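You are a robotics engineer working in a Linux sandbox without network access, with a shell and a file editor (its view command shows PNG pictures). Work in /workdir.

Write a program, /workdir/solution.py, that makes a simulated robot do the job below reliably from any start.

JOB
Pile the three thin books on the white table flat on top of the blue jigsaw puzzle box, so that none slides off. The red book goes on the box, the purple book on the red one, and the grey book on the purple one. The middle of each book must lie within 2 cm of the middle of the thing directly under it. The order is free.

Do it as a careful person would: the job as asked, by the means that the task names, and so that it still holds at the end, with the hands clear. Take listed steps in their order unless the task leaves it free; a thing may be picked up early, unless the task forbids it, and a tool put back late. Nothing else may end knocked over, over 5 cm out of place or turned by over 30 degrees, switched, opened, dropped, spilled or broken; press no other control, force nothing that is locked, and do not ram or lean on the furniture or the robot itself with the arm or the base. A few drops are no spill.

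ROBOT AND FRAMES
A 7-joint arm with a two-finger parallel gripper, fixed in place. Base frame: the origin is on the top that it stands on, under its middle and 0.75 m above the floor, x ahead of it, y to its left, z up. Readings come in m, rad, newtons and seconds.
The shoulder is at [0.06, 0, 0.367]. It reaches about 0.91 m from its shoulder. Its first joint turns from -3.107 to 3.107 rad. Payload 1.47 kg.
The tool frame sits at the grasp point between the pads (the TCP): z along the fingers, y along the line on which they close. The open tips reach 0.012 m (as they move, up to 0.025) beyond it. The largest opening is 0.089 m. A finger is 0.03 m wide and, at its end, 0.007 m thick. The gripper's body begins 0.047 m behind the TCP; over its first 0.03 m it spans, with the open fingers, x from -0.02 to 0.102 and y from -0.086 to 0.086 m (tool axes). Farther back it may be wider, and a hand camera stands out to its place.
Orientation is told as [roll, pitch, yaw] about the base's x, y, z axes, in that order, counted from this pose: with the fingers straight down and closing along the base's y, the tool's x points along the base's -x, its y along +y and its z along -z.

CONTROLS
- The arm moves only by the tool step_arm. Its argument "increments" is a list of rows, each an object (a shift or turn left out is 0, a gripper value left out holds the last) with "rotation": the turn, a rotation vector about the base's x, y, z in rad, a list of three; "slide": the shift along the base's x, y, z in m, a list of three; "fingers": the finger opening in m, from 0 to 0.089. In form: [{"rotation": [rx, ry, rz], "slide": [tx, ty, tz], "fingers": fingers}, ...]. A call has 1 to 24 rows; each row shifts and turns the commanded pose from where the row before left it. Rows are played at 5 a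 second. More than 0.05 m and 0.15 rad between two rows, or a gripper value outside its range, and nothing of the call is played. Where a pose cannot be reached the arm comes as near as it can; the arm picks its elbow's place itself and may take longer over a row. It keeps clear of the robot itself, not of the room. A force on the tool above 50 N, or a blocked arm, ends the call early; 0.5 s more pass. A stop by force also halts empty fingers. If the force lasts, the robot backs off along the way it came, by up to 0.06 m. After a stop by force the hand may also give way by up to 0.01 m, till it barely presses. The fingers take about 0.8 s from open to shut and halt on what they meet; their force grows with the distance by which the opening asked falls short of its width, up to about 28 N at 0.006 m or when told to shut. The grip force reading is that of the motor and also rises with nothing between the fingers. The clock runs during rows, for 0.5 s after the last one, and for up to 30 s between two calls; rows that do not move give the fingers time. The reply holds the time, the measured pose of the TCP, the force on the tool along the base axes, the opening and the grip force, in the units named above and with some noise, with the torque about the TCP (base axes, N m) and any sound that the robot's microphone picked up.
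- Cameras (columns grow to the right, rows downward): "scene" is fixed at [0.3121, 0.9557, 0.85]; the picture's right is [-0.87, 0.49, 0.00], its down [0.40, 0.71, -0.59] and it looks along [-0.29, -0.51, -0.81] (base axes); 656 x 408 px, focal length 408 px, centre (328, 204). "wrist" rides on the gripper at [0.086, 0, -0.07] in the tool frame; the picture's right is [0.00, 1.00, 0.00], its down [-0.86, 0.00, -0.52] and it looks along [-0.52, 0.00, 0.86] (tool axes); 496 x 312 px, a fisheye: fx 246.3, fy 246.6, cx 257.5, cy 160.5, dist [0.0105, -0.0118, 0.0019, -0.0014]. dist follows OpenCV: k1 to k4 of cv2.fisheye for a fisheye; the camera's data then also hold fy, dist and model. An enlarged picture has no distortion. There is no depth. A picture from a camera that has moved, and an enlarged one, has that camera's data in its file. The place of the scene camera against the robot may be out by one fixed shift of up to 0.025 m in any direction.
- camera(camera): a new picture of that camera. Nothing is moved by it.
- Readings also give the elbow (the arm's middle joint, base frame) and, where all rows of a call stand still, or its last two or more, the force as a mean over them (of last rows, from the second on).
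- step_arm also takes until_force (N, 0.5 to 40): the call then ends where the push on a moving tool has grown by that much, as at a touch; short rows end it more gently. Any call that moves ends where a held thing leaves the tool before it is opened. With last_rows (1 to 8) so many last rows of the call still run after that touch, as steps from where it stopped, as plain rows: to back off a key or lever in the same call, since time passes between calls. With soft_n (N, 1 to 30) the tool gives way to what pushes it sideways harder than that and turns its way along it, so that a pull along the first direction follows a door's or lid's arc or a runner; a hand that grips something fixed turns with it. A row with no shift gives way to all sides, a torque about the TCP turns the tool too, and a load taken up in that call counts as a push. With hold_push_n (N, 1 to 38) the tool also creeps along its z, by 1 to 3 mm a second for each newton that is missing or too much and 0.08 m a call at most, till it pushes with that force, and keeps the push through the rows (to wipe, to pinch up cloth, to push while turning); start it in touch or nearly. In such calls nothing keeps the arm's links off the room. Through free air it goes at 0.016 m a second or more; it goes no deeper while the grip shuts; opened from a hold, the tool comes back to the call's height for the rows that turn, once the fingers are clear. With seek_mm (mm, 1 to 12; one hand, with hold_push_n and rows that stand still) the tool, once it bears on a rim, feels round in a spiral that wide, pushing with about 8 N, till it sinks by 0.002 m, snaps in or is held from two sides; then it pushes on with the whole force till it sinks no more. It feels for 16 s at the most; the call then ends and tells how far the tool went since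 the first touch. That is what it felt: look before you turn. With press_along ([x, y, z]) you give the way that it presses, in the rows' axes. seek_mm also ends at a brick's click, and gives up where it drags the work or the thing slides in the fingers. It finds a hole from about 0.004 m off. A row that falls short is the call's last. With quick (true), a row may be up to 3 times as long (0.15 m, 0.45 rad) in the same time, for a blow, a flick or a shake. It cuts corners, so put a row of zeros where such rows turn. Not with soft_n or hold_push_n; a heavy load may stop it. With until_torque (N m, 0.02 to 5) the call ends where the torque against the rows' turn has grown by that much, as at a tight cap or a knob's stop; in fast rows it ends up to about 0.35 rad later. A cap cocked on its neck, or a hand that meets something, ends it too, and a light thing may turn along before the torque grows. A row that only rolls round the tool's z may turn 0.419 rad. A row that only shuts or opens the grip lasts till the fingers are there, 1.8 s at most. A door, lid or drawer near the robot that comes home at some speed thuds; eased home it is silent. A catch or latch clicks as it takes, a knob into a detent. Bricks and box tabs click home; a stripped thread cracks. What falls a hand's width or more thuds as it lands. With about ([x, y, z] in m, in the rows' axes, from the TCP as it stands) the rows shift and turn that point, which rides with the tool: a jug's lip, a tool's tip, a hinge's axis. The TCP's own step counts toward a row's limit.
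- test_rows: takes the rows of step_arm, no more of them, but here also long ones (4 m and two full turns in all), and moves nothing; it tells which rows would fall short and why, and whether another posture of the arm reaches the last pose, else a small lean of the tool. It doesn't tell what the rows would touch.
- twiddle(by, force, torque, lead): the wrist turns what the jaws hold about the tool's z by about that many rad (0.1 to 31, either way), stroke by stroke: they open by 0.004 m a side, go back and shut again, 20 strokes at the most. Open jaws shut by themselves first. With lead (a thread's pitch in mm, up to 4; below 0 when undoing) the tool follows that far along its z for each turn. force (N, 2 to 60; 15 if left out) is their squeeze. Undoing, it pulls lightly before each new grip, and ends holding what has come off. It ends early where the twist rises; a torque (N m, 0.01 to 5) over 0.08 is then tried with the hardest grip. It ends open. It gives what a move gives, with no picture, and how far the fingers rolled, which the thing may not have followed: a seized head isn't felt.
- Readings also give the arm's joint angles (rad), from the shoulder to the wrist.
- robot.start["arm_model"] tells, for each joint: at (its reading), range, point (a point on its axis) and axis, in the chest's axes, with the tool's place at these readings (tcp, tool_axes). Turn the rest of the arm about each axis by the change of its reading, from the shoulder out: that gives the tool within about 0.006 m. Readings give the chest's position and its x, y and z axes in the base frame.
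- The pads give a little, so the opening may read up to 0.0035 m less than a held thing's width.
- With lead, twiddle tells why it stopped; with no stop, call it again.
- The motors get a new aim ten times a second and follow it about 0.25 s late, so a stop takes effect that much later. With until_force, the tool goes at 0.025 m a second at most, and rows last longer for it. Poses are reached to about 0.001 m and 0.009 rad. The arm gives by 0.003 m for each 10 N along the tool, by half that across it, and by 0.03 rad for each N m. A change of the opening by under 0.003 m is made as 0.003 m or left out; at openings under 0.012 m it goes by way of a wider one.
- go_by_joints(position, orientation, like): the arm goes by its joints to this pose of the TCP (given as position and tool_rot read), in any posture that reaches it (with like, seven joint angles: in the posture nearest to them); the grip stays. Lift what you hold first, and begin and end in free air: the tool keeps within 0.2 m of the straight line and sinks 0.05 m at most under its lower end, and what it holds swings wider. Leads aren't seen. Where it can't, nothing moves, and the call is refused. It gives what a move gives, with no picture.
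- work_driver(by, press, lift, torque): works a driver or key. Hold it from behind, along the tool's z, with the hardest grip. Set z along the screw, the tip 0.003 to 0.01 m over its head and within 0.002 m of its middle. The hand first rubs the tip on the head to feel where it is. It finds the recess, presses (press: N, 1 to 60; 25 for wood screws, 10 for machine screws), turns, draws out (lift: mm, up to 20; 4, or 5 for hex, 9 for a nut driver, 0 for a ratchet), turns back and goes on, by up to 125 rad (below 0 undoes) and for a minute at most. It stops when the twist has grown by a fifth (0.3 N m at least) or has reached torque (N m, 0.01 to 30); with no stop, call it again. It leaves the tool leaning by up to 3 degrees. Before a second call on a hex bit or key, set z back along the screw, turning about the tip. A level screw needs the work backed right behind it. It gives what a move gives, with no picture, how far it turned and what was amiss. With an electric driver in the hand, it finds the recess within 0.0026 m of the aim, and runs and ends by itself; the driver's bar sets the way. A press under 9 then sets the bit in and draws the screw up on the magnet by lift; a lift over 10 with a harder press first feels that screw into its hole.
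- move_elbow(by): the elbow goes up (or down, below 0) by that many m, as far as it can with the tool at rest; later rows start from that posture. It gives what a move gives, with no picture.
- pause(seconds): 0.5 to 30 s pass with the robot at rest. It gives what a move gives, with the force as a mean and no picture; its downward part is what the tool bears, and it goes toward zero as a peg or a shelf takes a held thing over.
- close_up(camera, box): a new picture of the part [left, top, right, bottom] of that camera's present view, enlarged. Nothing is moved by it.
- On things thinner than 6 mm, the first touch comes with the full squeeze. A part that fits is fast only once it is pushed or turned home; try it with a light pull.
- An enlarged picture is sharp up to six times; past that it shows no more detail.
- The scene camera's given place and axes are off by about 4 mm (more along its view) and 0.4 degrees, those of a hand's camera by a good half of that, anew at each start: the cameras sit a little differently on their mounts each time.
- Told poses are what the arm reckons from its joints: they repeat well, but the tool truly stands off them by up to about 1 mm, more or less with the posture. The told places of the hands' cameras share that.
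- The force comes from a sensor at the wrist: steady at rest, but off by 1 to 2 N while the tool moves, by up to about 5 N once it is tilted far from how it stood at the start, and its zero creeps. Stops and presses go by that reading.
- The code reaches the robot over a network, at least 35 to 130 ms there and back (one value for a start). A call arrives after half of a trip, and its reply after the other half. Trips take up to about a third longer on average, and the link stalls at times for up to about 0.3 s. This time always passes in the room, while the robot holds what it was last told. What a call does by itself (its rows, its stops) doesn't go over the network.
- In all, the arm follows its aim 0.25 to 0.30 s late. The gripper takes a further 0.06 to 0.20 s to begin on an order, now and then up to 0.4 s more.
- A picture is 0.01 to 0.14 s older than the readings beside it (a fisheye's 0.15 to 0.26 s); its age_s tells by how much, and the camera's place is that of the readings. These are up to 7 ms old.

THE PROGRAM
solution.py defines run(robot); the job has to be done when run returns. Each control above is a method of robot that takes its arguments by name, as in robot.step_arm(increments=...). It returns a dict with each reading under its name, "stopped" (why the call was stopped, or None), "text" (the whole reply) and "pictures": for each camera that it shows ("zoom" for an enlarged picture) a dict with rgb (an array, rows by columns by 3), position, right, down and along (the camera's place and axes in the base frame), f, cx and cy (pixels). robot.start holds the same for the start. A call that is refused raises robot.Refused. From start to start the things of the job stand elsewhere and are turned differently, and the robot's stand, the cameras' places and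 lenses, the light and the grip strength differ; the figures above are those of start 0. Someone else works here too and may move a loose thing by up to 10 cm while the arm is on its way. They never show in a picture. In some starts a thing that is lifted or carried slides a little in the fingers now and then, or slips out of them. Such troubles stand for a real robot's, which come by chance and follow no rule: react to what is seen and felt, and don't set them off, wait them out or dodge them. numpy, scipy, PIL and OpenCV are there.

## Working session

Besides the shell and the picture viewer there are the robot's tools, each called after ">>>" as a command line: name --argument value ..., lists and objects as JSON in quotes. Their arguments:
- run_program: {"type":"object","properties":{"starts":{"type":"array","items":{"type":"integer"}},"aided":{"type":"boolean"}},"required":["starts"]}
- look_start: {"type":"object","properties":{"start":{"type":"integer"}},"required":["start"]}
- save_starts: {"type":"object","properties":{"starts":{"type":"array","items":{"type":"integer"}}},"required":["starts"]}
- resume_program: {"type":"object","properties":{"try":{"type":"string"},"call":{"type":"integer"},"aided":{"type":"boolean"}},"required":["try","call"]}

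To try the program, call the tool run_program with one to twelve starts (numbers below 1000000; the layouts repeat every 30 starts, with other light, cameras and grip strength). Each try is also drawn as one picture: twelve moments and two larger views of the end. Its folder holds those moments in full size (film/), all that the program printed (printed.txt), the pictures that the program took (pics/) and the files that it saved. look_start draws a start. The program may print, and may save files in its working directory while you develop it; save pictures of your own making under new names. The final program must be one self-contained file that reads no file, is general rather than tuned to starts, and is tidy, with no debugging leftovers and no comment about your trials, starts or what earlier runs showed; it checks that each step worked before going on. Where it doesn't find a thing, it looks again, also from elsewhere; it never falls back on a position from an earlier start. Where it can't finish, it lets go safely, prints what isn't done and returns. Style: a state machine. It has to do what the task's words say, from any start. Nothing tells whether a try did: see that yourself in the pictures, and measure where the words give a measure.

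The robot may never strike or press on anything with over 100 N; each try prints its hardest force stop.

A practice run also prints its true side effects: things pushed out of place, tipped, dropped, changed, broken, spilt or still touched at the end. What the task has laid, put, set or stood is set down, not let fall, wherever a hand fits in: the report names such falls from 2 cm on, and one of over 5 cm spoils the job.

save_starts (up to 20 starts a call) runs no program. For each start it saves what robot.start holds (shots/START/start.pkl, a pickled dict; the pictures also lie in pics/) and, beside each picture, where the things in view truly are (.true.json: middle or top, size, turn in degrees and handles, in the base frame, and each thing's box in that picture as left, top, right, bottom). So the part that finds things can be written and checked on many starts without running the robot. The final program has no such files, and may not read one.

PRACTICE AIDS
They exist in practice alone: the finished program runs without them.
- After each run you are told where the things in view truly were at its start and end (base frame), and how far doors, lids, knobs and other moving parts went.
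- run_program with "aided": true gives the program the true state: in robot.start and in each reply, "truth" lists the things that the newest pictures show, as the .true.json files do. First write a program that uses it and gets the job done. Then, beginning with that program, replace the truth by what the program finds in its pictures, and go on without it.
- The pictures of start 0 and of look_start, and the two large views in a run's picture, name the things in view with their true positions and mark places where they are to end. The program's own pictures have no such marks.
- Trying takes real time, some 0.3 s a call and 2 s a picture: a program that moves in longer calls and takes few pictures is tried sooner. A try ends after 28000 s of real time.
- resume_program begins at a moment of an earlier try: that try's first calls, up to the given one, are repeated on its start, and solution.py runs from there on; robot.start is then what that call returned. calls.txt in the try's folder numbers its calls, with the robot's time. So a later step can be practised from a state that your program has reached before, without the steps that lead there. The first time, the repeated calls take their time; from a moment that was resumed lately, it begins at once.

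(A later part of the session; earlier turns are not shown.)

View /workdir/runs/014_start14/film.png

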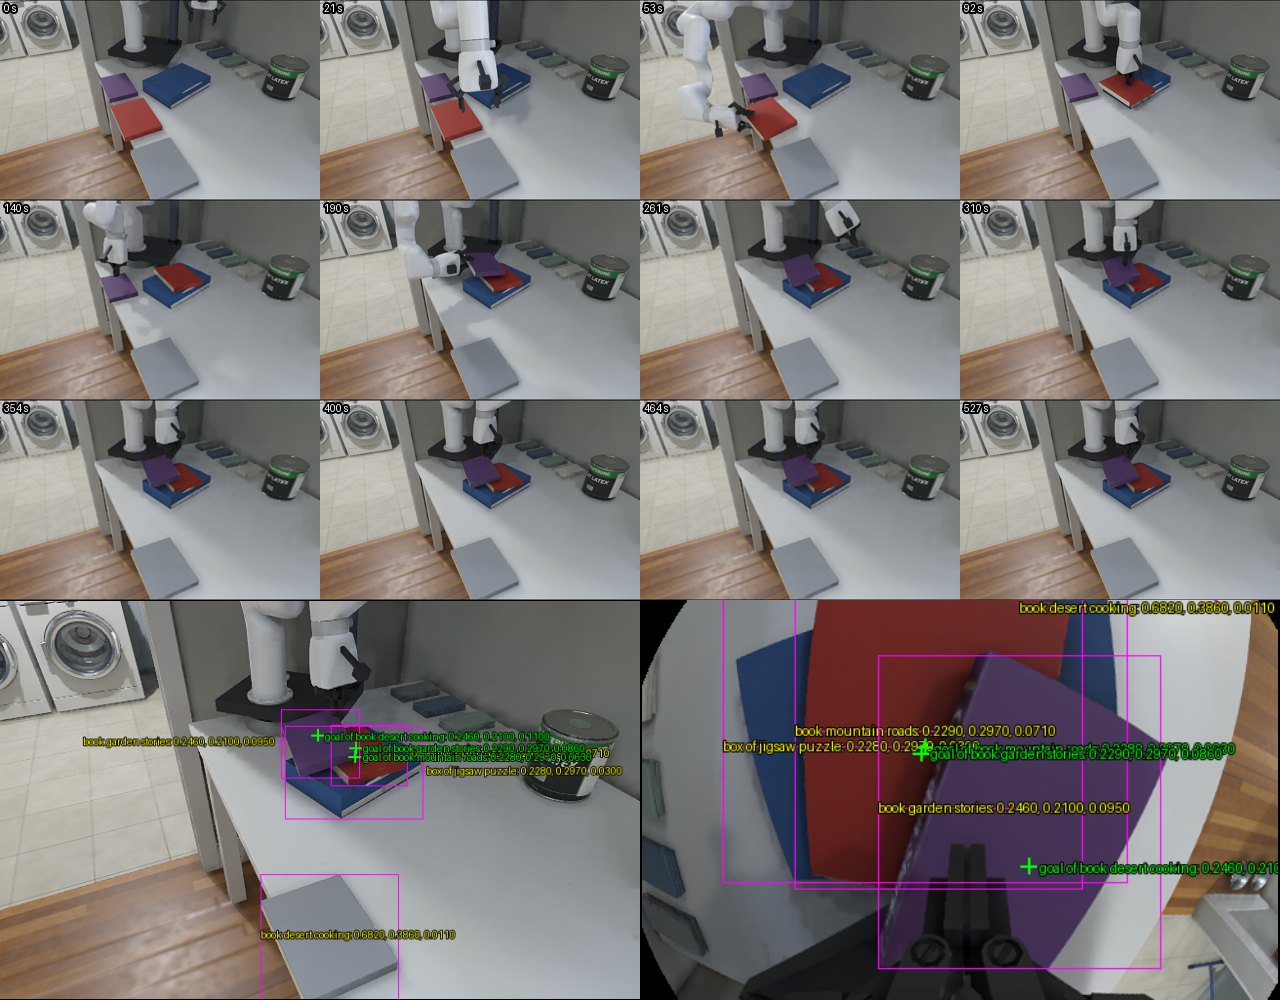

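```bash
cd /workdir && tail -12 runs/014_start14/log.txt | cut -c1-260; echo; awk '/STATE carry 1/{n++} n>=1' runs/014_start22/log.txt | grep -v refine | cut -c1-230 | head -105
```

```text
    516.1 go_by_joints {'dq': 0.01} p[0.1543, 0.3715, 0.2625] r[-0.183, -0.12, 3.137] F[-0.2, 0.0, 0.0] M[0.0, -0.04, 0.0] w0.0000 g22 q[0.84, -0.32, 0.4, 2.57, 0.43, 0.77, 0.96] 
    518.2 go_by_joints {'dq': 0.02} p[0.2341, 0.4366, 0.2597] r[-0.576, 0.213, -2.808] F[0.2, 0.2, 0.1] M[-0.02, 0.02, 0.03] w0.0000 g22 q[0.46, -0.15, 0.74, 2.54, 1.19, 0.33, -0.24] 
    520.3 go_by_joints {'dq': 0.11} p[0.316, 0.3594, 0.2157] r[-0.267, 0.55, -2.599] F[-0.1, 0.1, 0.0] M[0.0, 0.0, 0.0] w0.0000 g22 q[0.15, -0.0, 1.01, 2.52, 1.89, -0.08, -1.37] 
    522.4 go_by_joints {'dq': 0.08} p[0.233, 0.2507, 0.1822] r[-0.002, 0.175, -2.175] F[-0.1, -0.1, 0.0] M[0.01, -0.03, 0.0] w0.0000 g22 q[-0.4, 0.22, 1.54, 2.47, 2.66, -0.54, -2.59] 
    523.2 step_arm {'n': 1} p[0.2328, 0.2507, 0.1822] r[-0.002, 0.175, -2.175] F[0.0, 0.1, -0.2] M[-0.01, -0.02, 0.01] w0.0000 g22 q[-0.4, 0.22, 1.54, 2.47, 2.66, -0.54, -2.59] 
    526.2 step_arm {'until_force': 4, 'n': 15} p[0.2322, 0.2507, 0.143] r[-0.002, 0.173, -2.175] F[-0.6, -0.4, 1.8] M[0.0, -0.04, 0.0] w0.0000 g22 q[-0.07, 0.28, 1.25, 2.53, 2.41, -0.45, -2.31] STOP stopped in row 12: the force on the tool changed by as much a
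  END centre cpu 0.1 red[0.229 0.298 0.072] 47 err[0 1 1] pur[0.246 0.214 0.094] 35 err[ 0  4 -1] jig[0.227 0.299 0.03 ] -28 err[-1  2  0] gre[0.682 0.387 0.011] 45 err[0 1 0]
centre: the fingertips did not meet the purple book
STATE let_go 1
    527.5 step_arm {'n': 3} p[0.2333, 0.251, 0.1827] r[0.005, 0.176, -2.175] F[-0.4, -0.3, 0.1] M[0.04, -0.07, 0.0] w0.0000 g22 q[-0.41, 0.25, 1.58, 2.48, 2.57, -0.56, -2.49] 
  END let_go cpu 0.0 red[0.229 0.298 0.072] 47 err[0 1 1] pur[0.246 0.214 0.094] 35 err[ 0  4 -1] jig[0.227 0.299 0.03 ] -28 err[-1  2  0] gre[0.682 0.387 0.011] 45 err[0 1 0]
Not done: the purple book is off the middle of the red book; the grey book does not lie on the purple book.

STATE carry 1
    177.8 step_arm {'n': 12} p[0.392, 0.0479, 0.1306] r[-1.562, -0.014, -2.803] F[1.3, -1.0, -3.6] M[-0.34, -0.19, 0.11] w0.0228 g28 q[-0.4, 0.9, -0.04, 1.93, 0.83, 1.8, -1.35] 
    179.9 step_arm {'n': 11} p[0.4005, 0.173, 0.1308] r[-1.543, -0.003, -3.067] F[1.1, -0.9, -1.0] M[0.17, 0.0, 0.14] w0.0000 g23 q[-0.28, 0.76, 0.08, 2.27, 1.26, 1.53, -1.44] STOP stopped in row 8: the held thing left the tool; t
  END carry cpu 0.4 red[0.394 0.619 0.072] 56 err[-3 -3  1] pur[0.356 0.1   0.13 ] 34 err[ 17  85 118] jig[0.393 0.616 0.03 ] -38 err[-3 -4  0] gre[0.677 0.386 0.011] 45 err[-5  0  0]
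carry: the purple book is not between the fingers
STATE recover 1
  END recover cpu 0.0 red[0.394 0.619 0.072] 56 err[-3 -3  1] pur[0.356 0.1   0.13 ] 34 err[ 17  85 118] jig[0.393 0.616 0.03 ] -38 err[-3 -4  0] gre[0.677 0.386 0.011] 45 err[-5  0  0]
STATE search 1
      picture 36 scene [('red', [0.397, 0.622, 0.071], 90), ('jig', [0.396, 0.62, 0.03], 0), ('pur', [0.365, 0.222, 0.012], 90), ('gre', [0.682, 0.386, 0.011], 90)]
      picture 37 wrist [('red', [0.397, 0.622, 0.071], 90), ('jig', [0.396, 0.62, 0.03], 0), ('pur', [0.365, 0.222, 0.012], 90), ('gre', [0.682, 0.386, 0.011], 90)]
    181.7 step_arm {'n': 5} p[0.4007, 0.1729, 0.2011] r[-1.541, -0.004, -3.068] F[0.7, -0.5, -0.8] M[0.14, 0.0, 0.09] w0.0000 g23 q[-0.3, 0.52, 0.09, 2.38, 1.27, 1.57, -1.32] 
    184.6 go_by_joints {'dq': 0.01} p[0.2745, 0.1718, 0.1442] r[0.155, -0.799, 2.717] F[0.0, -1.4, 3.6] M[0.08, -0.39, -0.14] w0.0000 g23 q[0.29, 0.28, 0.06, 2.38, 0.41, 1.23, 0.43] 
    187.4 go_by_joints {'dq': 0.11} p[0.347, 0.278, 0.2074] r[-0.002, 0.37, 2.203] F[0.8, 0.6, -1.5] M[-0.14, 0.05, -0.05] w0.0000 g23 q[0.77, 0.04, 0.17, 2.38, -0.47, 0.9, 2.2] 
    188.5 pause {} p[0.347, 0.2777, 0.2072] r[-0.002, 0.37, 2.203] F[0.8, 0.4, -1.7] M[-0.13, 0.05, -0.05] w0.0000 g22 q[0.76, 0.04, 0.17, 2.38, -0.47, 0.9, 2.2] 
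      picture 38 wrist [('red', [0.397, 0.622, 0.071], 90), ('jig', [0.396, 0.62, 0.03], 0), ('pur', [0.365, 0.222, 0.012], 90), ('gre', [0.682, 0.386, 0.011], 90)]
  END search cpu 0.2 red[0.394 0.619 0.072] 56 err[-3 -3  1] pur[0.365 0.227 0.012] 26 err[ 0  5 -1] jig[0.393 0.616 0.03 ] -38 err[-3 -4  0] gre[0.677 0.386 0.011] 45 err[-5  0  0]
STATE review 1
      picture 39 scene [('red', [0.397, 0.622, 0.071], 90), ('jig', [0.396, 0.62, 0.03], 0), ('pur', [0.365, 0.222, 0.012], 90), ('gre', [0.682, 0.386, 0.011], 90)]
    191.1 go_by_joints {'dq': 0.01} p[0.3786, 0.4497, 0.2385] r[0.009, 0.296, 2.648] F[0.4, 0.4, -1.9] M[-0.09, -0.01, -0.02] w0.0000 g23 q[1.07, 0.37, -0.02, 1.84, -0.36, 0.96, 1.76] 
    192.5 go_by_joints {'dq': 0.02} p[0.3385, 0.6172, 0.2666] r[-0.002, 0.365, -3.112] F[0.3, 0.3, -2.3] M[-0.03, -0.08, -0.01] w0.0000 g22 q[1.38, 0.68, -0.2, 1.32, -0.25, 1.02, 1.33] 
    193.7 pause {} p[0.3387, 0.6167, 0.2667] r[-0.003, 0.365, -3.114] F[0.3, 0.4, -2.3] M[-0.04, -0.09, -0.02] w0.0000 g22 q[1.38, 0.68, -0.2, 1.33, -0.25, 1.02, 1.33] 
      picture 40 wrist [('red', [0.397, 0.622, 0.071], 90), ('jig', [0.396, 0.62, 0.03], 0), ('pur', [0.365, 0.222, 0.012], 90), ('gre', [0.682, 0.386, 0.011], 90)]
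  END review cpu 0.4 red[0.392 0.625 0.072] 57 err[-5  3  1] pur[0.365 0.227 0.012] 26 err[ 0  5 -1] jig[0.39  0.622 0.03 ] -38 err[-6  2  0] gre[0.677 0.386 0.011] 45 err[-5  0  0]
STATE locate 1
    196.4 go_by_joints {'dq': 0.02} p[0.3751, 0.4342, 0.259] r[0.0, 0.382, 2.909] F[0.6, 0.2, -2.5] M[-0.07, -0.06, -0.02] w0.0000 g23 q[1.2, 0.23, -0.14, 2.01, -0.45, 0.85, 1.59] 
    198.2 go_by_joints {'dq': 0.04} p[0.3137, 0.2491, 0.2067] r[-0.004, 0.368, 2.738] F[0.7, 0.7, -2.1] M[-0.15, 0.0, -0.05] w0.0000 g23 q[1.0, -0.21, -0.08, 2.69, -0.63, 0.67, 1.83] 
    199.3 pause {} p[0.3139, 0.2496, 0.2067] r[-0.002, 0.368, 2.738] F[0.8, 0.7, -2.2] M[-0.14, 0.0, -0.06] w0.0000 g23 q[1.0, -0.21, -0.08, 2.68, -0.63, 0.67, 1.82] 
      picture 41 wrist [('red', [0.397, 0.622, 0.071], 90), ('jig', [0.396, 0.62, 0.03], 0), ('pur', [0.365, 0.222, 0.012], 90), ('gre', [0.682, 0.386, 0.011], 90)]
      picture 42 scene [('red', [0.397, 0.622, 0.071], 90), ('jig', [0.396, 0.62, 0.03], 0), ('pur', [0.365, 0.222, 0.012], 90), ('gre', [0.682, 0.386, 0.011], 90)]
  END locate cpu 0.3 red[0.392 0.625 0.072] 57 err[-5  3  1] pur[0.363 0.226 0.012] 27 err[-2  4 -1] jig[0.39  0.622 0.03 ] -38 err[-6  2  0] gre[0.677 0.386 0.011] 45 err[-5  0  0]
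STATE plan 1
  END plan cpu 2.0 red[0.392 0.625 0.072] 57 err[-5  3  1] pur[0.363 0.226 0.012] 27 err[-2  4 -1] jig[0.39  0.622 0.03 ] -38 err[-6  2  0] gre[0.677 0.386 0.011] 45 err[-5  0  0]
STATE slide 1
    204.3 go_by_joints {'dq': 0.06} p[0.3674, 0.239, 0.0989] r[0.003, 0.171, -2.667] F[-0.1, 0.0, -1.0] M[0.01, -0.05, 0.0] w0.0000 g22 q[0.8, 0.22, -0.13, 2.68, -0.09, 0.08, 0.29] 
    205.1 step_arm {'n': 1} p[0.3673, 0.239, 0.0992] r[0.003, 0.171, -2.667] F[0.0, 0.1, -0.9] M[0.0, -0.02, 0.0] w0.0000 g23 q[0.8, 0.22, -0.13, 2.68, -0.09, 0.08, 0.29] 
    208.7 step_arm {'until_force': 4, 'n': 15} p[0.3694, 0.2377, 0.0499] r[-0.005, 0.18, -2.669] F[0.0, 0.0, -0.8] M[0.02, -0.02, 0.01] w0.0000 g22 q[0.75, 0.42, -0.09, 2.64, -0.08, -0.09, 0.28] STOP stopped in row 15: the force o
      picture 43 scene [('red', [0.397, 0.622, 0.071], 90), ('jig', [0.396, 0.62, 0.03], 0), ('pur', [0.365, 0.222, 0.011], 90), ('gre', [0.682, 0.386, 0.011], 90)]
      picture 44 wrist [('red', [0.397, 0.622, 0.071], 90), ('jig', [0.396, 0.62, 0.03], 0), ('pur', [0.365, 0.222, 0.012], 90), ('gre', [0.682, 0.386, 0.011], 90)]
    213.2 step_arm {'hold_push_n': 13.0, 'n': 18} p[0.4646, 0.1482, 0.0498] r[-0.007, 0.182, -2.665] F[-4.9, 3.0, 14.9] M[-0.01, 0.18, -0.04] w0.0000 g22 q[0.2, 0.48, 0.09, 2.5, -0.23, -0.01, 0.03] 
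    214.1 step_arm {'hold_push_n': 13.0, 'n': 1} p[0.4661, 0.1422, 0.05] r[-0.004, 0.189, -2.666] F[1.4, 1.9, 9.9] M[-0.05, 0.02, -0.02] w0.0000 g22 q[0.19, 0.48, 0.08, 2.51, -0.23, -0.02, 0.02] 
    215.7 step_arm {'n': 4} p[0.462, 0.1395, 0.093] r[-0.003, 0.178, -2.669] F[0.0, 0.2, -0.9] M[-0.01, -0.02, 0.0] w0.0000 g22 q[0.09, 0.32, 0.19, 2.55, -0.19, 0.11, -0.02] 
  END slide cpu 0.2 red[0.392 0.625 0.072] 57 err[-5  3  1] pur[0.459 0.13  0.012] 27 err[ 94 -92  -1] jig[0.39  0.622 0.03 ] -38 err[-6  2  0] gre[0.677 0.386 0.011] 45 err[-5  0  0]
STATE locate 1
    219.1 go_by_joints {'dq': 0.08} p[0.4421, 0.1831, 0.2065] r[0.0, 0.365, 1.887] F[0.9, 0.0, -0.9] M[-0.04, 0.12, -0.04] w0.0000 g23 q[0.6, 0.11, -0.0, 2.29, -0.45, 0.9, 2.17] 
    220.2 pause {} p[0.4421, 0.1832, 0.2065] r[0.002, 0.365, 1.889] F[0.9, 0.0, -0.8] M[-0.03, 0.11, -0.05] w0.0000 g23 q[0.6, 0.11, -0.0, 2.29, -0.45, 0.9, 2.16] 
      picture 45 wrist [('red', [0.397, 0.622, 0.071], 90), ('jig', [0.396, 0.62, 0.03], 0), ('pur', [0.464, 0.129, 0.012], 90), ('gre', [0.682, 0.386, 0.011], 90)]
      picture 46 scene [('red', [0.397, 0.622, 0.071], 90), ('jig', [0.396, 0.62, 0.03], 0), ('pur', [0.464, 0.129, 0.012], 90), ('gre', [0.682, 0.386, 0.011], 90)]
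  END locate cpu 0.3 red[0.392 0.625 0.072] 57 err[-5  3  1] pur[0.465 0.134 0.012] 36 err[ 1  5 -1] jig[0.39  0.622 0.03 ] -38 err[-6  2  0] gre[0.677 0.386 0.011] 45 err[-5  0  0]
STATE plan 1
  END plan cpu 2.1 red[0.392 0.625 0.072] 57 err[-5  3  1] pur[0.465 0.134 0.012] 36 err[ 1  5 -1] jig[0.39  0.622 0.03 ] -38 err[-6  2  0] gre[0.677 0.386 0.011] 45 err[-5  0  0]
STATE grasp 1
    224.3 step_arm {'n': 1} p[0.4421, 0.1832, 0.2064] r[0.002, 0.365, 1.889] F[0.9, 0.0, -0.8] M[-0.04, 0.11, -0.04] w0.0548 g0 q[0.6, 0.11, -0.0, 2.29, -0.45, 0.9, 2.16] 
    227.0 go_by_joints {'dq': 0.0} p[0.4414, 0.0971, 0.118] r[0.297, -0.717, 2.494] F[0.5, -1.2, 3.3] M[0.07, -0.29, -0.11] w0.0548 g0 q[0.07, 0.66, 0.06, 1.8, 0.2, 1.41, 0.55] 
    229.8 go_by_joints {'dq': 0.01} p[0.5201, 0.0335, 0.1214] r[-1.571, 0.003, -2.786] F[0.9, -1.1, 0.7] M[-0.08, -0.05, 0.06] w0.0548 g0 q[-0.47, 1.21, 0.11, 1.33, 0.85, 1.92, -1.05] 
    231.4 step_arm {'n': 5} p[0.5204, 0.0326, 0.0113] r[-1.571, 0.0, -2.777] F[1.0, -1.1, 0.8] M[-0.08, -0.04, 0.07] w0.0548 g0 q[-0.46, 1.59, 0.13, 0.94, 0.8, 1.93, -1.04] 
    234.4 step_arm {'until_force': 6, 'n': 11} p[0.5, 0.0845, 0.0114] r[-1.571, -0.003, -2.779] F[1.1, -1.0, 1.0] M[-0.12, -0.07, 0.09] w0.0548 g0 q[-0.41, 1.46, 0.15, 1.22, 0.83, 1.78, -1.13] 
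    235.7 pause {} p[0.5, 0.0847, 0.0114] r[-1.571, -0.003, -2.779] F[1.1, -1.2, 0.9] M[-0.11, -0.07, 0.08] w0.0548 g0 q[-0.4, 1.46, 0.15, 1.22, 0.83, 1.78, -1.13] 
      picture 47 scene [('red', [0.397, 0.622, 0.071], 90), ('jig', [0.396, 0.62, 0.03], 0), ('pur', [0.464, 0.129, 0.012], 90), ('gre', [0.682, 0.386, 0.011], 90)]
    237.5 step_arm {'n': 1} p[0.5001, 0.0848, 0.0115] r[-1.571, -0.002, -2.779] F[0.9, -1.1, 1.6] M[-0.12, -0.05, 0.08] w0.0232 g28 q[-0.4, 1.46, 0.15, 1.22, 0.83, 1.78, -1.13] 
  END grasp cpu 0.1 red[0.392 0.625 0.072] 57 err[-5  3  1] pur[0.465 0.134 0.011] 36 err[ 1  5 -1] jig[0.39  0.622 0.03 ] -38 err[-6  2  0] gre[0.677 0.386 0.011] 45 err[-5  0  0]
STATE lift 1
    238.7 step_arm {'n': 3} p[0.5001, 0.0847, 0.0264] r[-1.564, -0.002, -2.779] F[0.9, -1.2, -3.7] M[-0.24, -0.2, 0.05] w0.0232 g28 q[-0.41, 1.4, 0.15, 1.28, 0.83, 1.77, -1.13] 
    239.8 pause {} p[0.5003, 0.0847, 0.0263] r[-1.564, 0.0, -2.779] F[0.7, -1.2, -3.6] M[-0.27, -0.21, 0.03] w0.0232 g28 q[-0.41, 1.4, 0.15, 1.28, 0.83, 1.77, -1.13] 
  END lift cpu 0.0 red[0.392 0.625 0.072] 57 err[-5  3  1] pur[0.465 0.134 0.026] 36 err[ 1  5 14] jig[0.39  0.622 0.03 ] -38 err[-6  2  0] gre[0.677 0.386 0.011] 45 err[-5  0  0]
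STATE carry 1
    243.0 step_arm {'n': 10} p[0.4741, 0.1454, 0.1304] r[-1.557, -0.005, -2.949] F[0.9, -0.8, -4.3] M[-0.19, -0.14, 0.1] w0.0228 g28 q[-0.4, 0.92, 0.19, 1.91, 1.07, 1.57, -1.21] 
    246.4 step_arm {'n': 10} p[0.4097, 0.2989, 0.1318] r[-1.524, -0.002, 2.906] F[1.2, -0.1, -6.6] M[0.12, -0.1, 0.16] w0.0228 g28 q[-0.28, 0.76, 0.44, 2.45, 1.88, 1.25, -1.67] 
    249.1 step_arm {'n': 10} p[0.3443, 0.4505, 0.1295] r[-1.496, 0.007, 2.471] F[1.4, 0.7, -8.5] M[0.25, -0.25, 0.09] w0.0228 g28 q[0.02, 1.03, 0.79, 2.49, 2.87, 1.47, -2.26] 
    251.0 go_by_joints {'dq': 0.04} p[0.3432, 0.4513, 0.1309] r[-1.492, 0.012, 2.475] F[1.5, 0.5, -8.7] M[0.27, -0.27, 0.12] w0.0228 g28 q[-0.19, 1.24, 0.89, 2.47, 2.74, 1.38, -2.48] 
    253.4 step_arm {'n': 5} p[0.3193, 0.512, 0.1313] r[-1.484, 0.021, 2.311] F[1.5, 0.9, -9.1] M[0.24, -0.33, 0.03] w0.0228 g28 q[0.04, 1.44, 0.99, 2.34, 2.95, 1.63, -2.65] 
      picture 48 scene [('red', [0.397, 0.622, 0.071], 90), ('jig', [0.396, 0.62, 0.03], 0), ('pur', [0.363, 0.573, 0.124], 90), ('gre', [0.682, 0.386, 0.011], 90)]
  END carry cpu 0.4 red[0.392 0.625 0.072] 57 err[-5  3  1] pur[0.352 0.563 0.126] -33 err[-11 -10   2] jig[0.39  0.622 0.03 ] -38 err[-6  2  0] gre[0.677 0.386 0.011] 45 err[-5  0  0]
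STATE lay 1
    254.7 pause {} p[0.3193, 0.5119, 0.1311] r[-1.484, 0.021, 2.311] F[1.6, 0.9, -9.2] M[0.24, -0.35, 0.06] w0.0228 g28 q[0.04, 1.44, 0.99, 2.34, 2.95, 1.63, -2.65] 
    257.1 step_arm {'until_force': 8, 'n': 9} p[0.3185, 0.5118, 0.1059] r[-1.504, 0.016, 2.3] F[2.4, 1.5, -7.2] M[0.5, -0.49, 0.05] w0.0228 g28 q[0.09, 1.48, 0.92, 2.29, 2.89, 1.67, -2.61] 
    258.2 pause {} p[0.3184, 0.5118, 0.1057] r[-1.504, 0.016, 2.3] F[2.0, 0.5, -6.5] M[0.57, -0.57, 0.05] w0.0228 g28 q[0.09, 1.48, 0.92, 2.28, 2.89, 1.67, -2.61] 
      picture 49 scene [('red', [0.397, 0.622, 0.072], 90), ('jig', [0.396, 0.62, 0.03], 0), ('pur', [0.363, 0.572, 0.1], 90), ('gre', [0.682, 0.386, 0.011], 90)]
    259.3 step_arm {'n': 1} p[0.3186, 0.5117, 0.1043] r[-1.494, 0.021, 2.302] F[1.5, 1.3, -7.3] M[0.53, -0.51, 0.05] w0.0340 g1 q[0.09, 1.48, 0.93, 2.29, 2.9, 1.66, -2.61] 
    261.3 step_arm {'n': 1} p[0.3185, 0.5116, 0.1042] r[-1.492, 0.021, 2.302] F[1.8, 0.8, -5.1] M[0.51, -0.55, 0.07] w0.0460 g0 q[0.09, 1.48, 0.93, 2.29, 2.9, 1.66, -2.61] 
    262.4 step_arm {'n': 1} p[0.3185, 0.5117, 0.1041] r[-1.492, 0.021, 2.302] F[1.8, 0.8, -5.2] M[0.53, -0.57, 0.08] w0.0580 g0 q[0.09, 1.48, 0.93, 2.29, 2.9, 1.66, -2.61] 
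    263.6 pause {} p[0.3185, 0.5117, 0.1041] r[-1.492, 0.021, 2.302] F[1.9, 0.8, -5.3] M[0.52, -0.57, 0.09] w0.0580 g0 q[0.09, 1.48, 0.93, 2.29, 2.9, 1.66, -2.61] 
    265.2 step_arm {'n': 1} p[0.3185, 0.5114, 0.1038] r[-1.492, 0.017, 2.301] F[2.1, 1.0, -5.1] M[0.56, -0.44, 0.0] w0.0232 g28 q[0.09, 1.48, 0.93, 2.29, 2.9, 1.66, -2.61] 
  END lay cpu 0.1 red[0.392 0.625 0.072] 57 err[-5  3 -1] pur[0.352 0.562 0.102] -33 err[-11 -10   2] jig[0.39  0.622 0.03 ] -38 err[-6  2  0] gre[0.677 0.386 0.011] 45 err[-5  0  0]
lay: the purple book stays on the lower finger
STATE recover 1
  END recover cpu 0.0 red[0.392 0.625 0.072] 57 err[-5  3 -1] pur[0.352 0.562 0.102] -33 err[-11 -10   2] jig[0.39  0.622 0.03 ] -38 err[-6  2  0] gre[0.677 0.386 0.011] 45 err[-5  0  0]
STATE put_back 1
    266.1 go_by_joints {'dq': 0.03} p[0.3187, 0.5118, 0.1305] r[-1.478, 0.021, 2.302] F[1.7, 1.0, -9.1] M[0.24, -0.34, 0.05] w0.0228 g27 q[-0.02, 1.53, 1.02, 2.34, 2.88, 1.62, -2.74] 
    269.5 step_arm {'n': 10} p[0.3824, 0.3596, 0.131] r[-1.516, 0.005, 2.737] F[1.5, 0.4, -7.3] M[0.12, -0.12, 0.16] w0.0228 g27 q[-0.53, 1.06, 0.83, 2.49, 2.19, 1.0, -2.12] 
    271.6 go_by_joints {'dq': 0.03} p[0.3834, 0.3592, 0.1304] r[-1.512, 0.003, 2.737] F[1.5, 0.1, -7.3] M[0.12, -0.11, 0.19] w0.0228 g28 q[-0.22, 0.83, 0.6, 2.52, 2.29, 1.24, -1.93] 
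    274.3 step_arm {'n': 10} p[0.4479, 0.2056, 0.1302] r[-1.538, 0.0, -3.131] F[0.9, -0.3, -5.0] M[-0.22, -0.05, 0.13] w0.0232 g28 q[-0.38, 0.81, 0.28, 2.19, 1.34, 1.37, -1.37] 
    276.9 step_arm {'n': 10} p[0.5005, 0.0849, 0.0965] r[-1.562, -0.004, -2.777] F[1.1, -1.0, -3.2] M[-0.42, -0.23, 0.08] w0.0232 g28 q[-0.43, 1.18, 0.17, 1.48, 0.84, 1.78, -1.1] 
    278.3 step_arm {'n': 4} p[0.5007, 0.0849, 0.0263] r[-1.562, -0.004, -2.777] F[1.1, -1.0, -3.1] M[-0.43, -0.23, 0.09] w0.0232 g28 q[-0.42, 1.4, 0.17, 1.28, 0.82, 1.76, -1.12] 
    279.9 step_arm {'until_force': 8, 'n': 5} p[0.4994, 0.086, 0.0117] r[-1.585, 0.0, -2.775] F[0.8, -1.6, -1.5] M[-0.1, -0.2, 0.1] w0.0232 g29 q[-0.42, 1.47, 0.18, 1.21, 0.81, 1.78, -1.12] 
    281.1 step_arm {'n': 1} p[0.4994, 0.0856, 0.0118] r[-1.576, 0.002, -2.775] F[0.9, -0.9, 0.9] M[-0.11, -0.06, 0.08] w0.0548 g0 q[-0.42, 1.46, 0.18, 1.22, 0.81, 1.78, -1.12] 
  END put_back cpu 0.0 red[0.392 0.625 0.072] 57 err[-5  3 -1] pur[0.464 0.135 0.012] 36 err[ 101 -437  -89] jig[0.39  0.622 0.03 ] -38 err[-6  2  0] gre[0.677 0.386 0.011] 45 err[-5  0  0]
STATE recover 1
    282.6 step_arm {'n': 4} p[0.52, 0.0328, 0.0113] r[-1.574, 0.0, -2.784] F[0.9, -0.7, 1.0] M[-0.11, -0.06, 0.07] w0.0548 g0 q[-0.48, 1.59, 0.17, 0.95, 0.77, 1.91, -1.03] 
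    284.8 step_arm {'n': 8} p[0.5198, 0.0326, 0.1219] r[-1.567, -0.001, -2.784] F[1.0, -0.9, 0.9] M[-0.12, -0.06, 0.09] w0.0548 g0 q[-0.49, 1.21, 0.15, 1.33, 0.82, 1.9, -1.03] 
  END recover cpu 0.0 red[0.392 0.625 0.072] 57 err[-5  3 -1] pur[0.464 0.135 0.012] 36 err[ 101 -437  -89] jig[0.39  0.622 0.03 ] -38 err[-6  2  0] gre[0.677 0.386 0.011] 45 err[-5  0  0]
STATE review 1
      picture 50 scene [('red', [0.397, 0.622, 0.071], 90), ('jig', [0.396, 0.62, 0.03], 0), ('pur', [0.463, 0.153, 0.012], 90), ('gre', [0.682, 0.386, 0.011], 90)]
    287.0 go_by_joints {'dq': 0.01} p[0.5177, 0.2724, 0.1365] r[-0.583, -0.237, -2.387] F[-0.6, -0.8, 2.3] M[0.02, -0.26, -0.08] w0.0548 g0 q[0.29, 0.79, 0.09, 1.5, 0.4, 1.32, -0.52] 
    289.1 go_by_joints {'dq': 0.03} p[0.3658, 0.5765, 0.3369] r[0.0, 0.365, -2.058] F[-0.2, -0.3, -0.7] M[0.09, -0.06, 0.0] w0.0548 g0 q[1.06, 0.36, 0.03, 1.67, -0.01, 0.74, 0.0] 
    290.2 go_by_joints {'dq': 0.03} p[0.3664, 0.5759, 0.2666] r[-0.002, 0.365, -2.059] F[-0.1, 0.0, -0.8] M[0.05, -0.04, 0.0] w0.0548 g0 q[1.05, 0.44, 0.03, 1.77, -0.02, 0.57, 0.01] 
```

View /workdir/runs/014_start22/film.png

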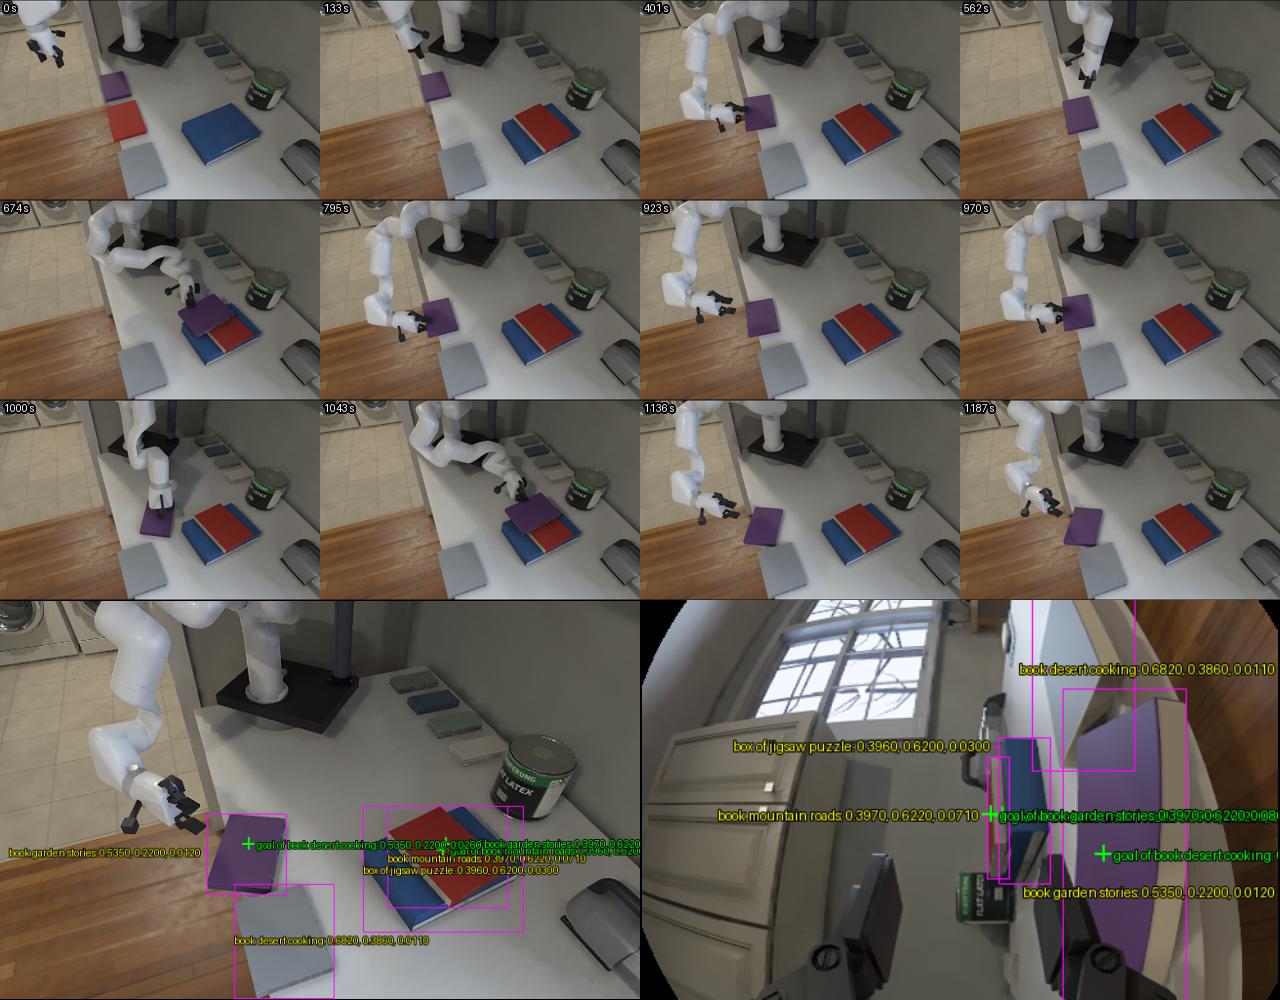

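```bash
cd /workdir && awk '/STATE inspect/{n++} n>=1' runs/014_start17/log.txt | grep -v refine | cut -c1-250 | head -16; grep -B8 'STATE inspect' runs/014_start17/log.txt | head -9| cut -c1-250; echo; awk '/STATE carry 0/{n++} n>=1' runs/014_start4/log.txt | grep -E 'END|STOP|^[a-z]|picture' | cut -c1-220 | head -40
```

```text
STATE inspect 2
    348.2 go_by_joints {'dq': 0.39} p[0.4989, -0.3565, 0.4185] r[-0.056, 0.405, 2.204] F[0.1, -0.1, -0.1] M[0.0, 0.04, 0.03] w0.0000 g23 q[-0.74, -0.01, 0.08, 1.93, -0.07, 0.82, 0.3] STOP the arm was blocked; the commanded pose is now the measured on
  END inspect cpu 0.3 red[ 0.27  -0.185  0.072] -117 err[2 0 1] pur[ 0.266 -0.186  0.094] -117 err[-1 -2  0] jig[ 0.266 -0.182  0.03 ] 64 err[ 2 -1  0] gre[ 0.267 -0.18   0.117] -102 err[ 1 -1  0]
inspect: the arm was stopped: the arm was blocked; the commanded pose is now the measured one
STATE recover 2
  END recover cpu 0.0 red[ 0.27  -0.185  0.072] -117 err[2 0 1] pur[ 0.266 -0.186  0.094] -117 err[-1 -2  0] jig[ 0.266 -0.182  0.03 ] 64 err[ 2 -1  0] gre[ 0.267 -0.18   0.117] -102 err[ 1 -1  0]
STATE review 2
      picture 50 scene [('red', [0.268, -0.185, 0.071], 90), ('jig', [0.264, -0.181, 0.03], 0), ('pur', [0.267, -0.184, 0.094], 90), ('gre', [0.266, -0.179, 0.117], 90)]
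    351.5 go_by_joints {'dq': 0.03} p[0.3032, -0.1388, 0.3118] r[0.002, 0.365, 0.855] F[0.3, -0.1, -0.3] M[0.01, 0.06, 0.02] w0.0000 g22 q[-0.13, -0.54, -0.11, 2.58, -0.39, 1.3, 2.21] 
    352.6 pause {} p[0.3032, -0.1387, 0.3119] r[0.0, 0.365, 0.855] F[0.3, 0.0, -0.3] M[-0.01, 0.06, 0.02] w0.0000 g23 q[-0.13, -0.54, -0.11, 2.58, -0.39, 1.3, 2.21] 
      picture 51 wrist [('red', [0.268, -0.185, 0.071], 90), ('jig', [0.264, -0.181, 0.03], 0), ('pur', [0.267, -0.184, 0.094], 90), ('gre', [0.266, -0.179, 0.117], 90)]
  END review cpu 0.5 red[ 0.27  -0.185  0.072] -117 err[2 0 1] pur[ 0.266 -0.186  0.094] -117 err[-1 -2  0] jig[ 0.266 -0.182  0.03 ] 64 err[ 2 -1  0] gre[ 0.267 -0.18   0.117] -102 err[ 1 -1  0]
STATE inspect 2
    354.2 go_by_joints {'dq': 0.03} p[0.3032, -0.1387, 0.3119] r[0.0, 0.365, 0.855] F[0.4, -0.1, -0.4] M[0.0, 0.09, 0.01] w0.0000 g23 q[-0.13, -0.54, -0.11, 2.58, -0.39, 1.3, 2.21] 
    355.3 pause {} p[0.3032, -0.1387, 0.3119] r[0.0, 0.365, 0.855] F[0.3, -0.2, 0.0] M[0.04, 0.06, 0.01] w0.0000 g22 q[-0.13, -0.54, -0.11, 2.58, -0.39, 1.3, 2.21] 
      picture 52 wrist [('red', [0.268, -0.185, 0.071], 90), ('jig', [0.264, -0.181, 0.03], 0), ('pur', [0.267, -0.184, 0.094], 90), ('gre', [0.266, -0.179, 0.117], 90)]
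    343.3 go_by_joints {'dq': 0.01} p[0.3017, -0.1443, 0.3116] r[0.002, 0.372, 0.832] F[0.5, 0.2, 0.1] M[-0.02, 0.06, 0.02] w0.0000 g23 q[-0.13, -0.53, -0.13, 2.57, -0.4, 1.31, 2.22] 
    344.5 pause {} p[0.3017, -0.1442, 0.3118] r[0.0, 0.37, 0.833] F[0.2, 0.1, 0.0] M[-0.01, 0.04, 0.03] w0.0000 g23 q[-0.13, -0.53, -0.13, 2.57, -0.4, 1.3, 2.22] 
      picture 49 wrist [('red', [0.268, -0.185, 0.071], 90), ('jig', [0.264, -0.181, 0.03], 0), ('pur', [0.267, -0.184, 0.094], 90), ('gre', [0.266, -0.179, 0.117], 90)]
        refine gre span 0.025 -> [ 0.267 -0.18   0.117] -101.7 score 0.93 moved 6
        refine pur span 0.006 -> [ 0.27  -0.187  0.094] -116.5 score 0.00 moved 5
        refine red span 0.006 -> [ 0.27  -0.185  0.072] -116.7 score 0.00 moved 0
        refine jig span 0.006 -> [ 0.266 -0.182  0.03 ] 63.8 score 0.25 moved 0
  END centre cpu 0.8 red[ 0.27  -0.185  0.072] -117 err[2 0 1] pur[ 0.266 -0.186  0.094] -117 err[-1 -2  0] jig[ 0.266 -0.182  0.03 ] 64 err[ 2 -1  0] gre[ 0.267 -0.18   0.117] -102 err[ 1 -1  0]
STATE inspect 2

    130.4 step_arm {'n': 10} p[0.5136, 0.2308, 0.1098] r[1.568, 0.0, -2.653] F[0.0, -1.2, -2.5] M[-0.35, -0.13, 0.04] w0.0000 g17 q[1.24, 1.21, -0.38, 1.48, -0.88, 1.58, 0.98] STOP stopped in row 8: the held thing left t
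  END carry cpu 1.6 red[0.525 0.186 0.025] -8 err[-2  4 13] pur[0.802 0.163 0.012] -0 err[ 2  3 -1] jig[ 0.554 -0.256  0.03 ] 56 err[1 4 0] gre[0.297 0.159 0.011] -0 err[ 2 -1  0]
carry: the red book is not between the fingers
  END recover cpu 0.0 red[0.525 0.186 0.025] -8 err[-2  4 13] pur[0.802 0.163 0.012] -0 err[ 2  3 -1] jig[ 0.554 -0.256  0.03 ] 56 err[1 4 0] gre[0.297 0.159 0.011] -0 err[ 2 -1  0]
      picture 25 scene [('red', [0.519, 0.145, 0.012], 90), ('jig', [0.553, -0.26, 0.03], 0), ('pur', [0.8, 0.16, 0.012], 90), ('gre', [0.295, 0.16, 0.011], 90)]
      picture 26 wrist [('red', [0.519, 0.145, 0.012], 90), ('jig', [0.553, -0.26, 0.03], 0), ('pur', [0.8, 0.16, 0.012], 90), ('gre', [0.295, 0.16, 0.011], 90)]
      picture 27 wrist [('red', [0.519, 0.145, 0.012], 90), ('jig', [0.553, -0.26, 0.03], 0), ('pur', [0.8, 0.16, 0.012], 90), ('gre', [0.295, 0.16, 0.011], 90)]
  END search cpu 0.2 red[0.521 0.145 0.012] -10 err[ 2  0 -1] pur[0.802 0.163 0.012] -0 err[ 2  3 -1] jig[ 0.554 -0.256  0.03 ] 56 err[1 4 0] gre[0.297 0.159 0.011] -0 err[ 2 -1  0]
      picture 28 scene [('red', [0.519, 0.145, 0.012], 90), ('jig', [0.553, -0.26, 0.03], 0), ('pur', [0.8, 0.16, 0.012], 90), ('gre', [0.295, 0.16, 0.011], 90)]
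      picture 29 wrist [('red', [0.519, 0.145, 0.012], 90), ('jig', [0.553, -0.26, 0.03], 0), ('pur', [0.8, 0.16, 0.012], 90), ('gre', [0.295, 0.16, 0.011], 90)]
  END review cpu 0.3 red[0.521 0.145 0.012] -10 err[ 2  0 -1] pur[0.802 0.163 0.012] -0 err[ 2  3 -1] jig[ 0.554 -0.262  0.03 ] 56 err[ 1 -2  0] gre[0.297 0.159 0.011] -0 err[ 2 -1  0]
      picture 30 wrist [('red', [0.519, 0.145, 0.012], 90), ('jig', [0.553, -0.26, 0.03], 0), ('pur', [0.8, 0.16, 0.012], 90), ('gre', [0.295, 0.16, 0.011], 90)]
      picture 31 scene [('red', [0.519, 0.145, 0.012], 90), ('jig', [0.553, -0.26, 0.03], 0), ('pur', [0.8, 0.16, 0.012], 90), ('gre', [0.295, 0.16, 0.011], 90)]
  END locate cpu 0.3 red[0.521 0.145 0.012] -10 err[ 2  0 -1] pur[0.802 0.163 0.012] -0 err[ 2  3 -1] jig[ 0.554 -0.262  0.03 ] 56 err[ 1 -2  0] gre[0.297 0.159 0.011] -0 err[ 2 -1  0]
  END plan cpu 30.7 red[0.521 0.145 0.012] -10 err[ 2  0 -1] pur[0.802 0.163 0.012] -0 err[ 2  3 -1] jig[ 0.554 -0.262  0.03 ] 56 err[ 1 -2  0] gre[0.297 0.159 0.011] -0 err[ 2 -1  0]
    180.8 step_arm {'until_force': 4, 'n': 15} p[0.3068, 0.162, 0.0484] r[0.0, 0.176, -2.895] F[0.1, 0.1, 0.3] M[-0.02, 0.01, -0.02] w0.0000 g14 q[0.59, 0.37, -0.17, 2.58, -2.27, -0.04, 2.45] STOP stopped in row 15: the 
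      picture 32 scene [('red', [0.519, 0.145, 0.012], 90), ('jig', [0.553, -0.26, 0.03], 0), ('pur', [0.8, 0.16, 0.012], 90), ('gre', [0.295, 0.16, 0.011], 90)]
      picture 33 wrist [('red', [0.519, 0.145, 0.012], 90), ('jig', [0.553, -0.26, 0.03], 0), ('pur', [0.8, 0.16, 0.012], 90), ('gre', [0.295, 0.16, 0.011], 90)]
      picture 34 wrist [('red', [0.519, 0.145, 0.012], 90), ('jig', [0.553, -0.26, 0.03], 0), ('pur', [0.8, 0.16, 0.012], 90), ('gre', [0.296, -0.039, 0.011], 90)]
  END slide cpu 0.7 red[0.521 0.145 0.012] -10 err[ 2  0 -1] pur[0.802 0.163 0.012] -0 err[ 2  3 -1] jig[ 0.554 -0.262  0.03 ] 56 err[ 1 -2  0] gre[ 0.296 -0.04   0.011] 4 err[ 0 -1  0]
      picture 35 wrist [('red', [0.519, 0.145, 0.012], 90), ('jig', [0.553, -0.26, 0.03], 0), ('pur', [0.8, 0.16, 0.012], 90), ('gre', [0.296, -0.039, 0.011], 90)]
      picture 36 scene [('red', [0.519, 0.145, 0.012], 90), ('jig', [0.553, -0.26, 0.03], 0), ('pur', [0.8, 0.16, 0.012], 90), ('gre', [0.296, -0.039, 0.011], 90)]
  END locate cpu 0.3 red[0.521 0.145 0.012] -9 err[ 2  0 -1] pur[0.802 0.163 0.012] -0 err[ 2  3 -1] jig[ 0.554 -0.262  0.03 ] 56 err[ 1 -2  0] gre[ 0.296 -0.04   0.011] 4 err[ 0 -1  0]
  END plan cpu 13.4 red[0.521 0.145 0.012] -9 err[ 2  0 -1] pur[0.802 0.163 0.012] -0 err[ 2  3 -1] jig[ 0.554 -0.262  0.03 ] 56 err[ 1 -2  0] gre[ 0.296 -0.04   0.011] 4 err[ 0 -1  0]
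    220.0 step_arm {'until_force': 4, 'n': 15} p[0.5296, 0.1399, 0.0494] r[0.0, 0.178, -2.793] F[-0.4, 0.0, 0.0] M[0.0, -0.05, -0.03] w0.0000 g16 q[0.24, 0.57, 0.04, 2.29, -0.04, 0.11, -0.03] STOP stopped in row 15: the 
      picture 37 scene [('red', [0.519, 0.145, 0.011], 90), ('jig', [0.553, -0.26, 0.03], 0), ('pur', [0.8, 0.16, 0.012], 90), ('gre', [0.296, -0.039, 0.011], 90)]
      picture 38 wrist [('red', [0.519, 0.145, 0.011], 90), ('jig', [0.553, -0.26, 0.03], 0), ('pur', [0.8, 0.16, 0.012], 90), ('gre', [0.296, -0.039, 0.011], 90)]
  END slide cpu 0.2 red[0.501 0.182 0.012] -9 err[-18  37   1] pur[0.802 0.163 0.012] -0 err[ 2  3 -1] jig[ 0.554 -0.262  0.03 ] 56 err[ 1 -2  0] gre[ 0.296 -0.04   0.011] 4 err[ 0 -1  0]
      picture 39 wrist [('red', [0.501, 0.181, 0.012], 90), ('jig', [0.553, -0.26, 0.03], 0), ('pur', [0.8, 0.16, 0.012], 90), ('gre', [0.296, -0.039, 0.011], 90)]
      picture 40 scene [('red', [0.501, 0.181, 0.012], 90), ('jig', [0.553, -0.26, 0.03], 0), ('pur', [0.8, 0.16, 0.012], 90), ('gre', [0.296, -0.039, 0.011], 90)]
  END locate cpu 0.3 red[0.502 0.183 0.012] -20 err[ 1  2 -1] pur[0.802 0.163 0.012] -0 err[ 2  3 -1] jig[ 0.554 -0.262  0.03 ] 56 err[ 1 -2  0] gre[ 0.296 -0.04   0.011] 4 err[ 0 -1  0]
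  END plan cpu 8.4 red[0.502 0.183 0.012] -20 err[ 1  2 -1] pur[0.802 0.163 0.012] -0 err[ 2  3 -1] jig[ 0.554 -0.262  0.03 ] 56 err[ 1 -2  0] gre[ 0.296 -0.04   0.011] 4 err[ 0 -1  0]
    245.1 step_arm {'until_force': 4, 'n': 15} p[0.4993, 0.1742, 0.0472] r[-0.002, -0.002, -2.684] F[-0.2, -0.1, 0.1] M[0.01, -0.03, -0.01] w0.0000 g15 q[0.38, 0.57, -0.0, 2.21, 0.01, 0.37, -0.09] STOP stopped in row 15:
      picture 41 scene [('red', [0.501, 0.181, 0.012], 90), ('jig', [0.553, -0.26, 0.03], 0), ('pur', [0.8, 0.16, 0.012], 90), ('gre', [0.296, -0.039, 0.011], 90)]
      picture 42 wrist [('red', [0.501, 0.181, 0.011], 90), ('jig', [0.553, -0.26, 0.03], 0), ('pur', [0.8, 0.16, 0.012], 90), ('gre', [0.296, -0.039, 0.011], 90)]
  END slide cpu 0.5 red[0.36  0.182 0.012] -20 err[-141    1    1] pur[0.802 0.163 0.012] -0 err[ 2  3 -1] jig[ 0.554 -0.262  0.03 ] 56 err[ 1 -2  0] gre[ 0.296 -0.04   0.011] 4 err[ 0 -1  0]
      picture 43 wrist [('red', [0.359, 0.181, 0.012], 90), ('jig', [0.553, -0.26, 0.03], 0), ('pur', [0.8, 0.16, 0.012], 90), ('gre', [0.296, -0.039, 0.011], 90)]
      picture 44 scene [('red', [0.359, 0.181, 0.012], 90), ('jig', [0.553, -0.26, 0.03], 0), ('pur', [0.8, 0.16, 0.012], 90), ('gre', [0.296, -0.039, 0.011], 90)]
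  END locate cpu 0.3 red[0.36  0.181 0.012] -20 err[ 1  0 -1] pur[0.802 0.163 0.012] -0 err[ 2  3 -1] jig[ 0.554 -0.262  0.03 ] 56 err[ 1 -2  0] gre[ 0.296 -0.04   0.011] 4 err[ 0 -1  0]
  END plan cpu 3.5 red[0.36  0.181 0.012] -20 err[ 1  0 -1] pur[0.802 0.163 0.012] -0 err[ 2  3 -1] jig[ 0.554 -0.262  0.03 ] 56 err[ 1 -2  0] gre[ 0.296 -0.04   0.011] 4 err[ 0 -1  0]
```

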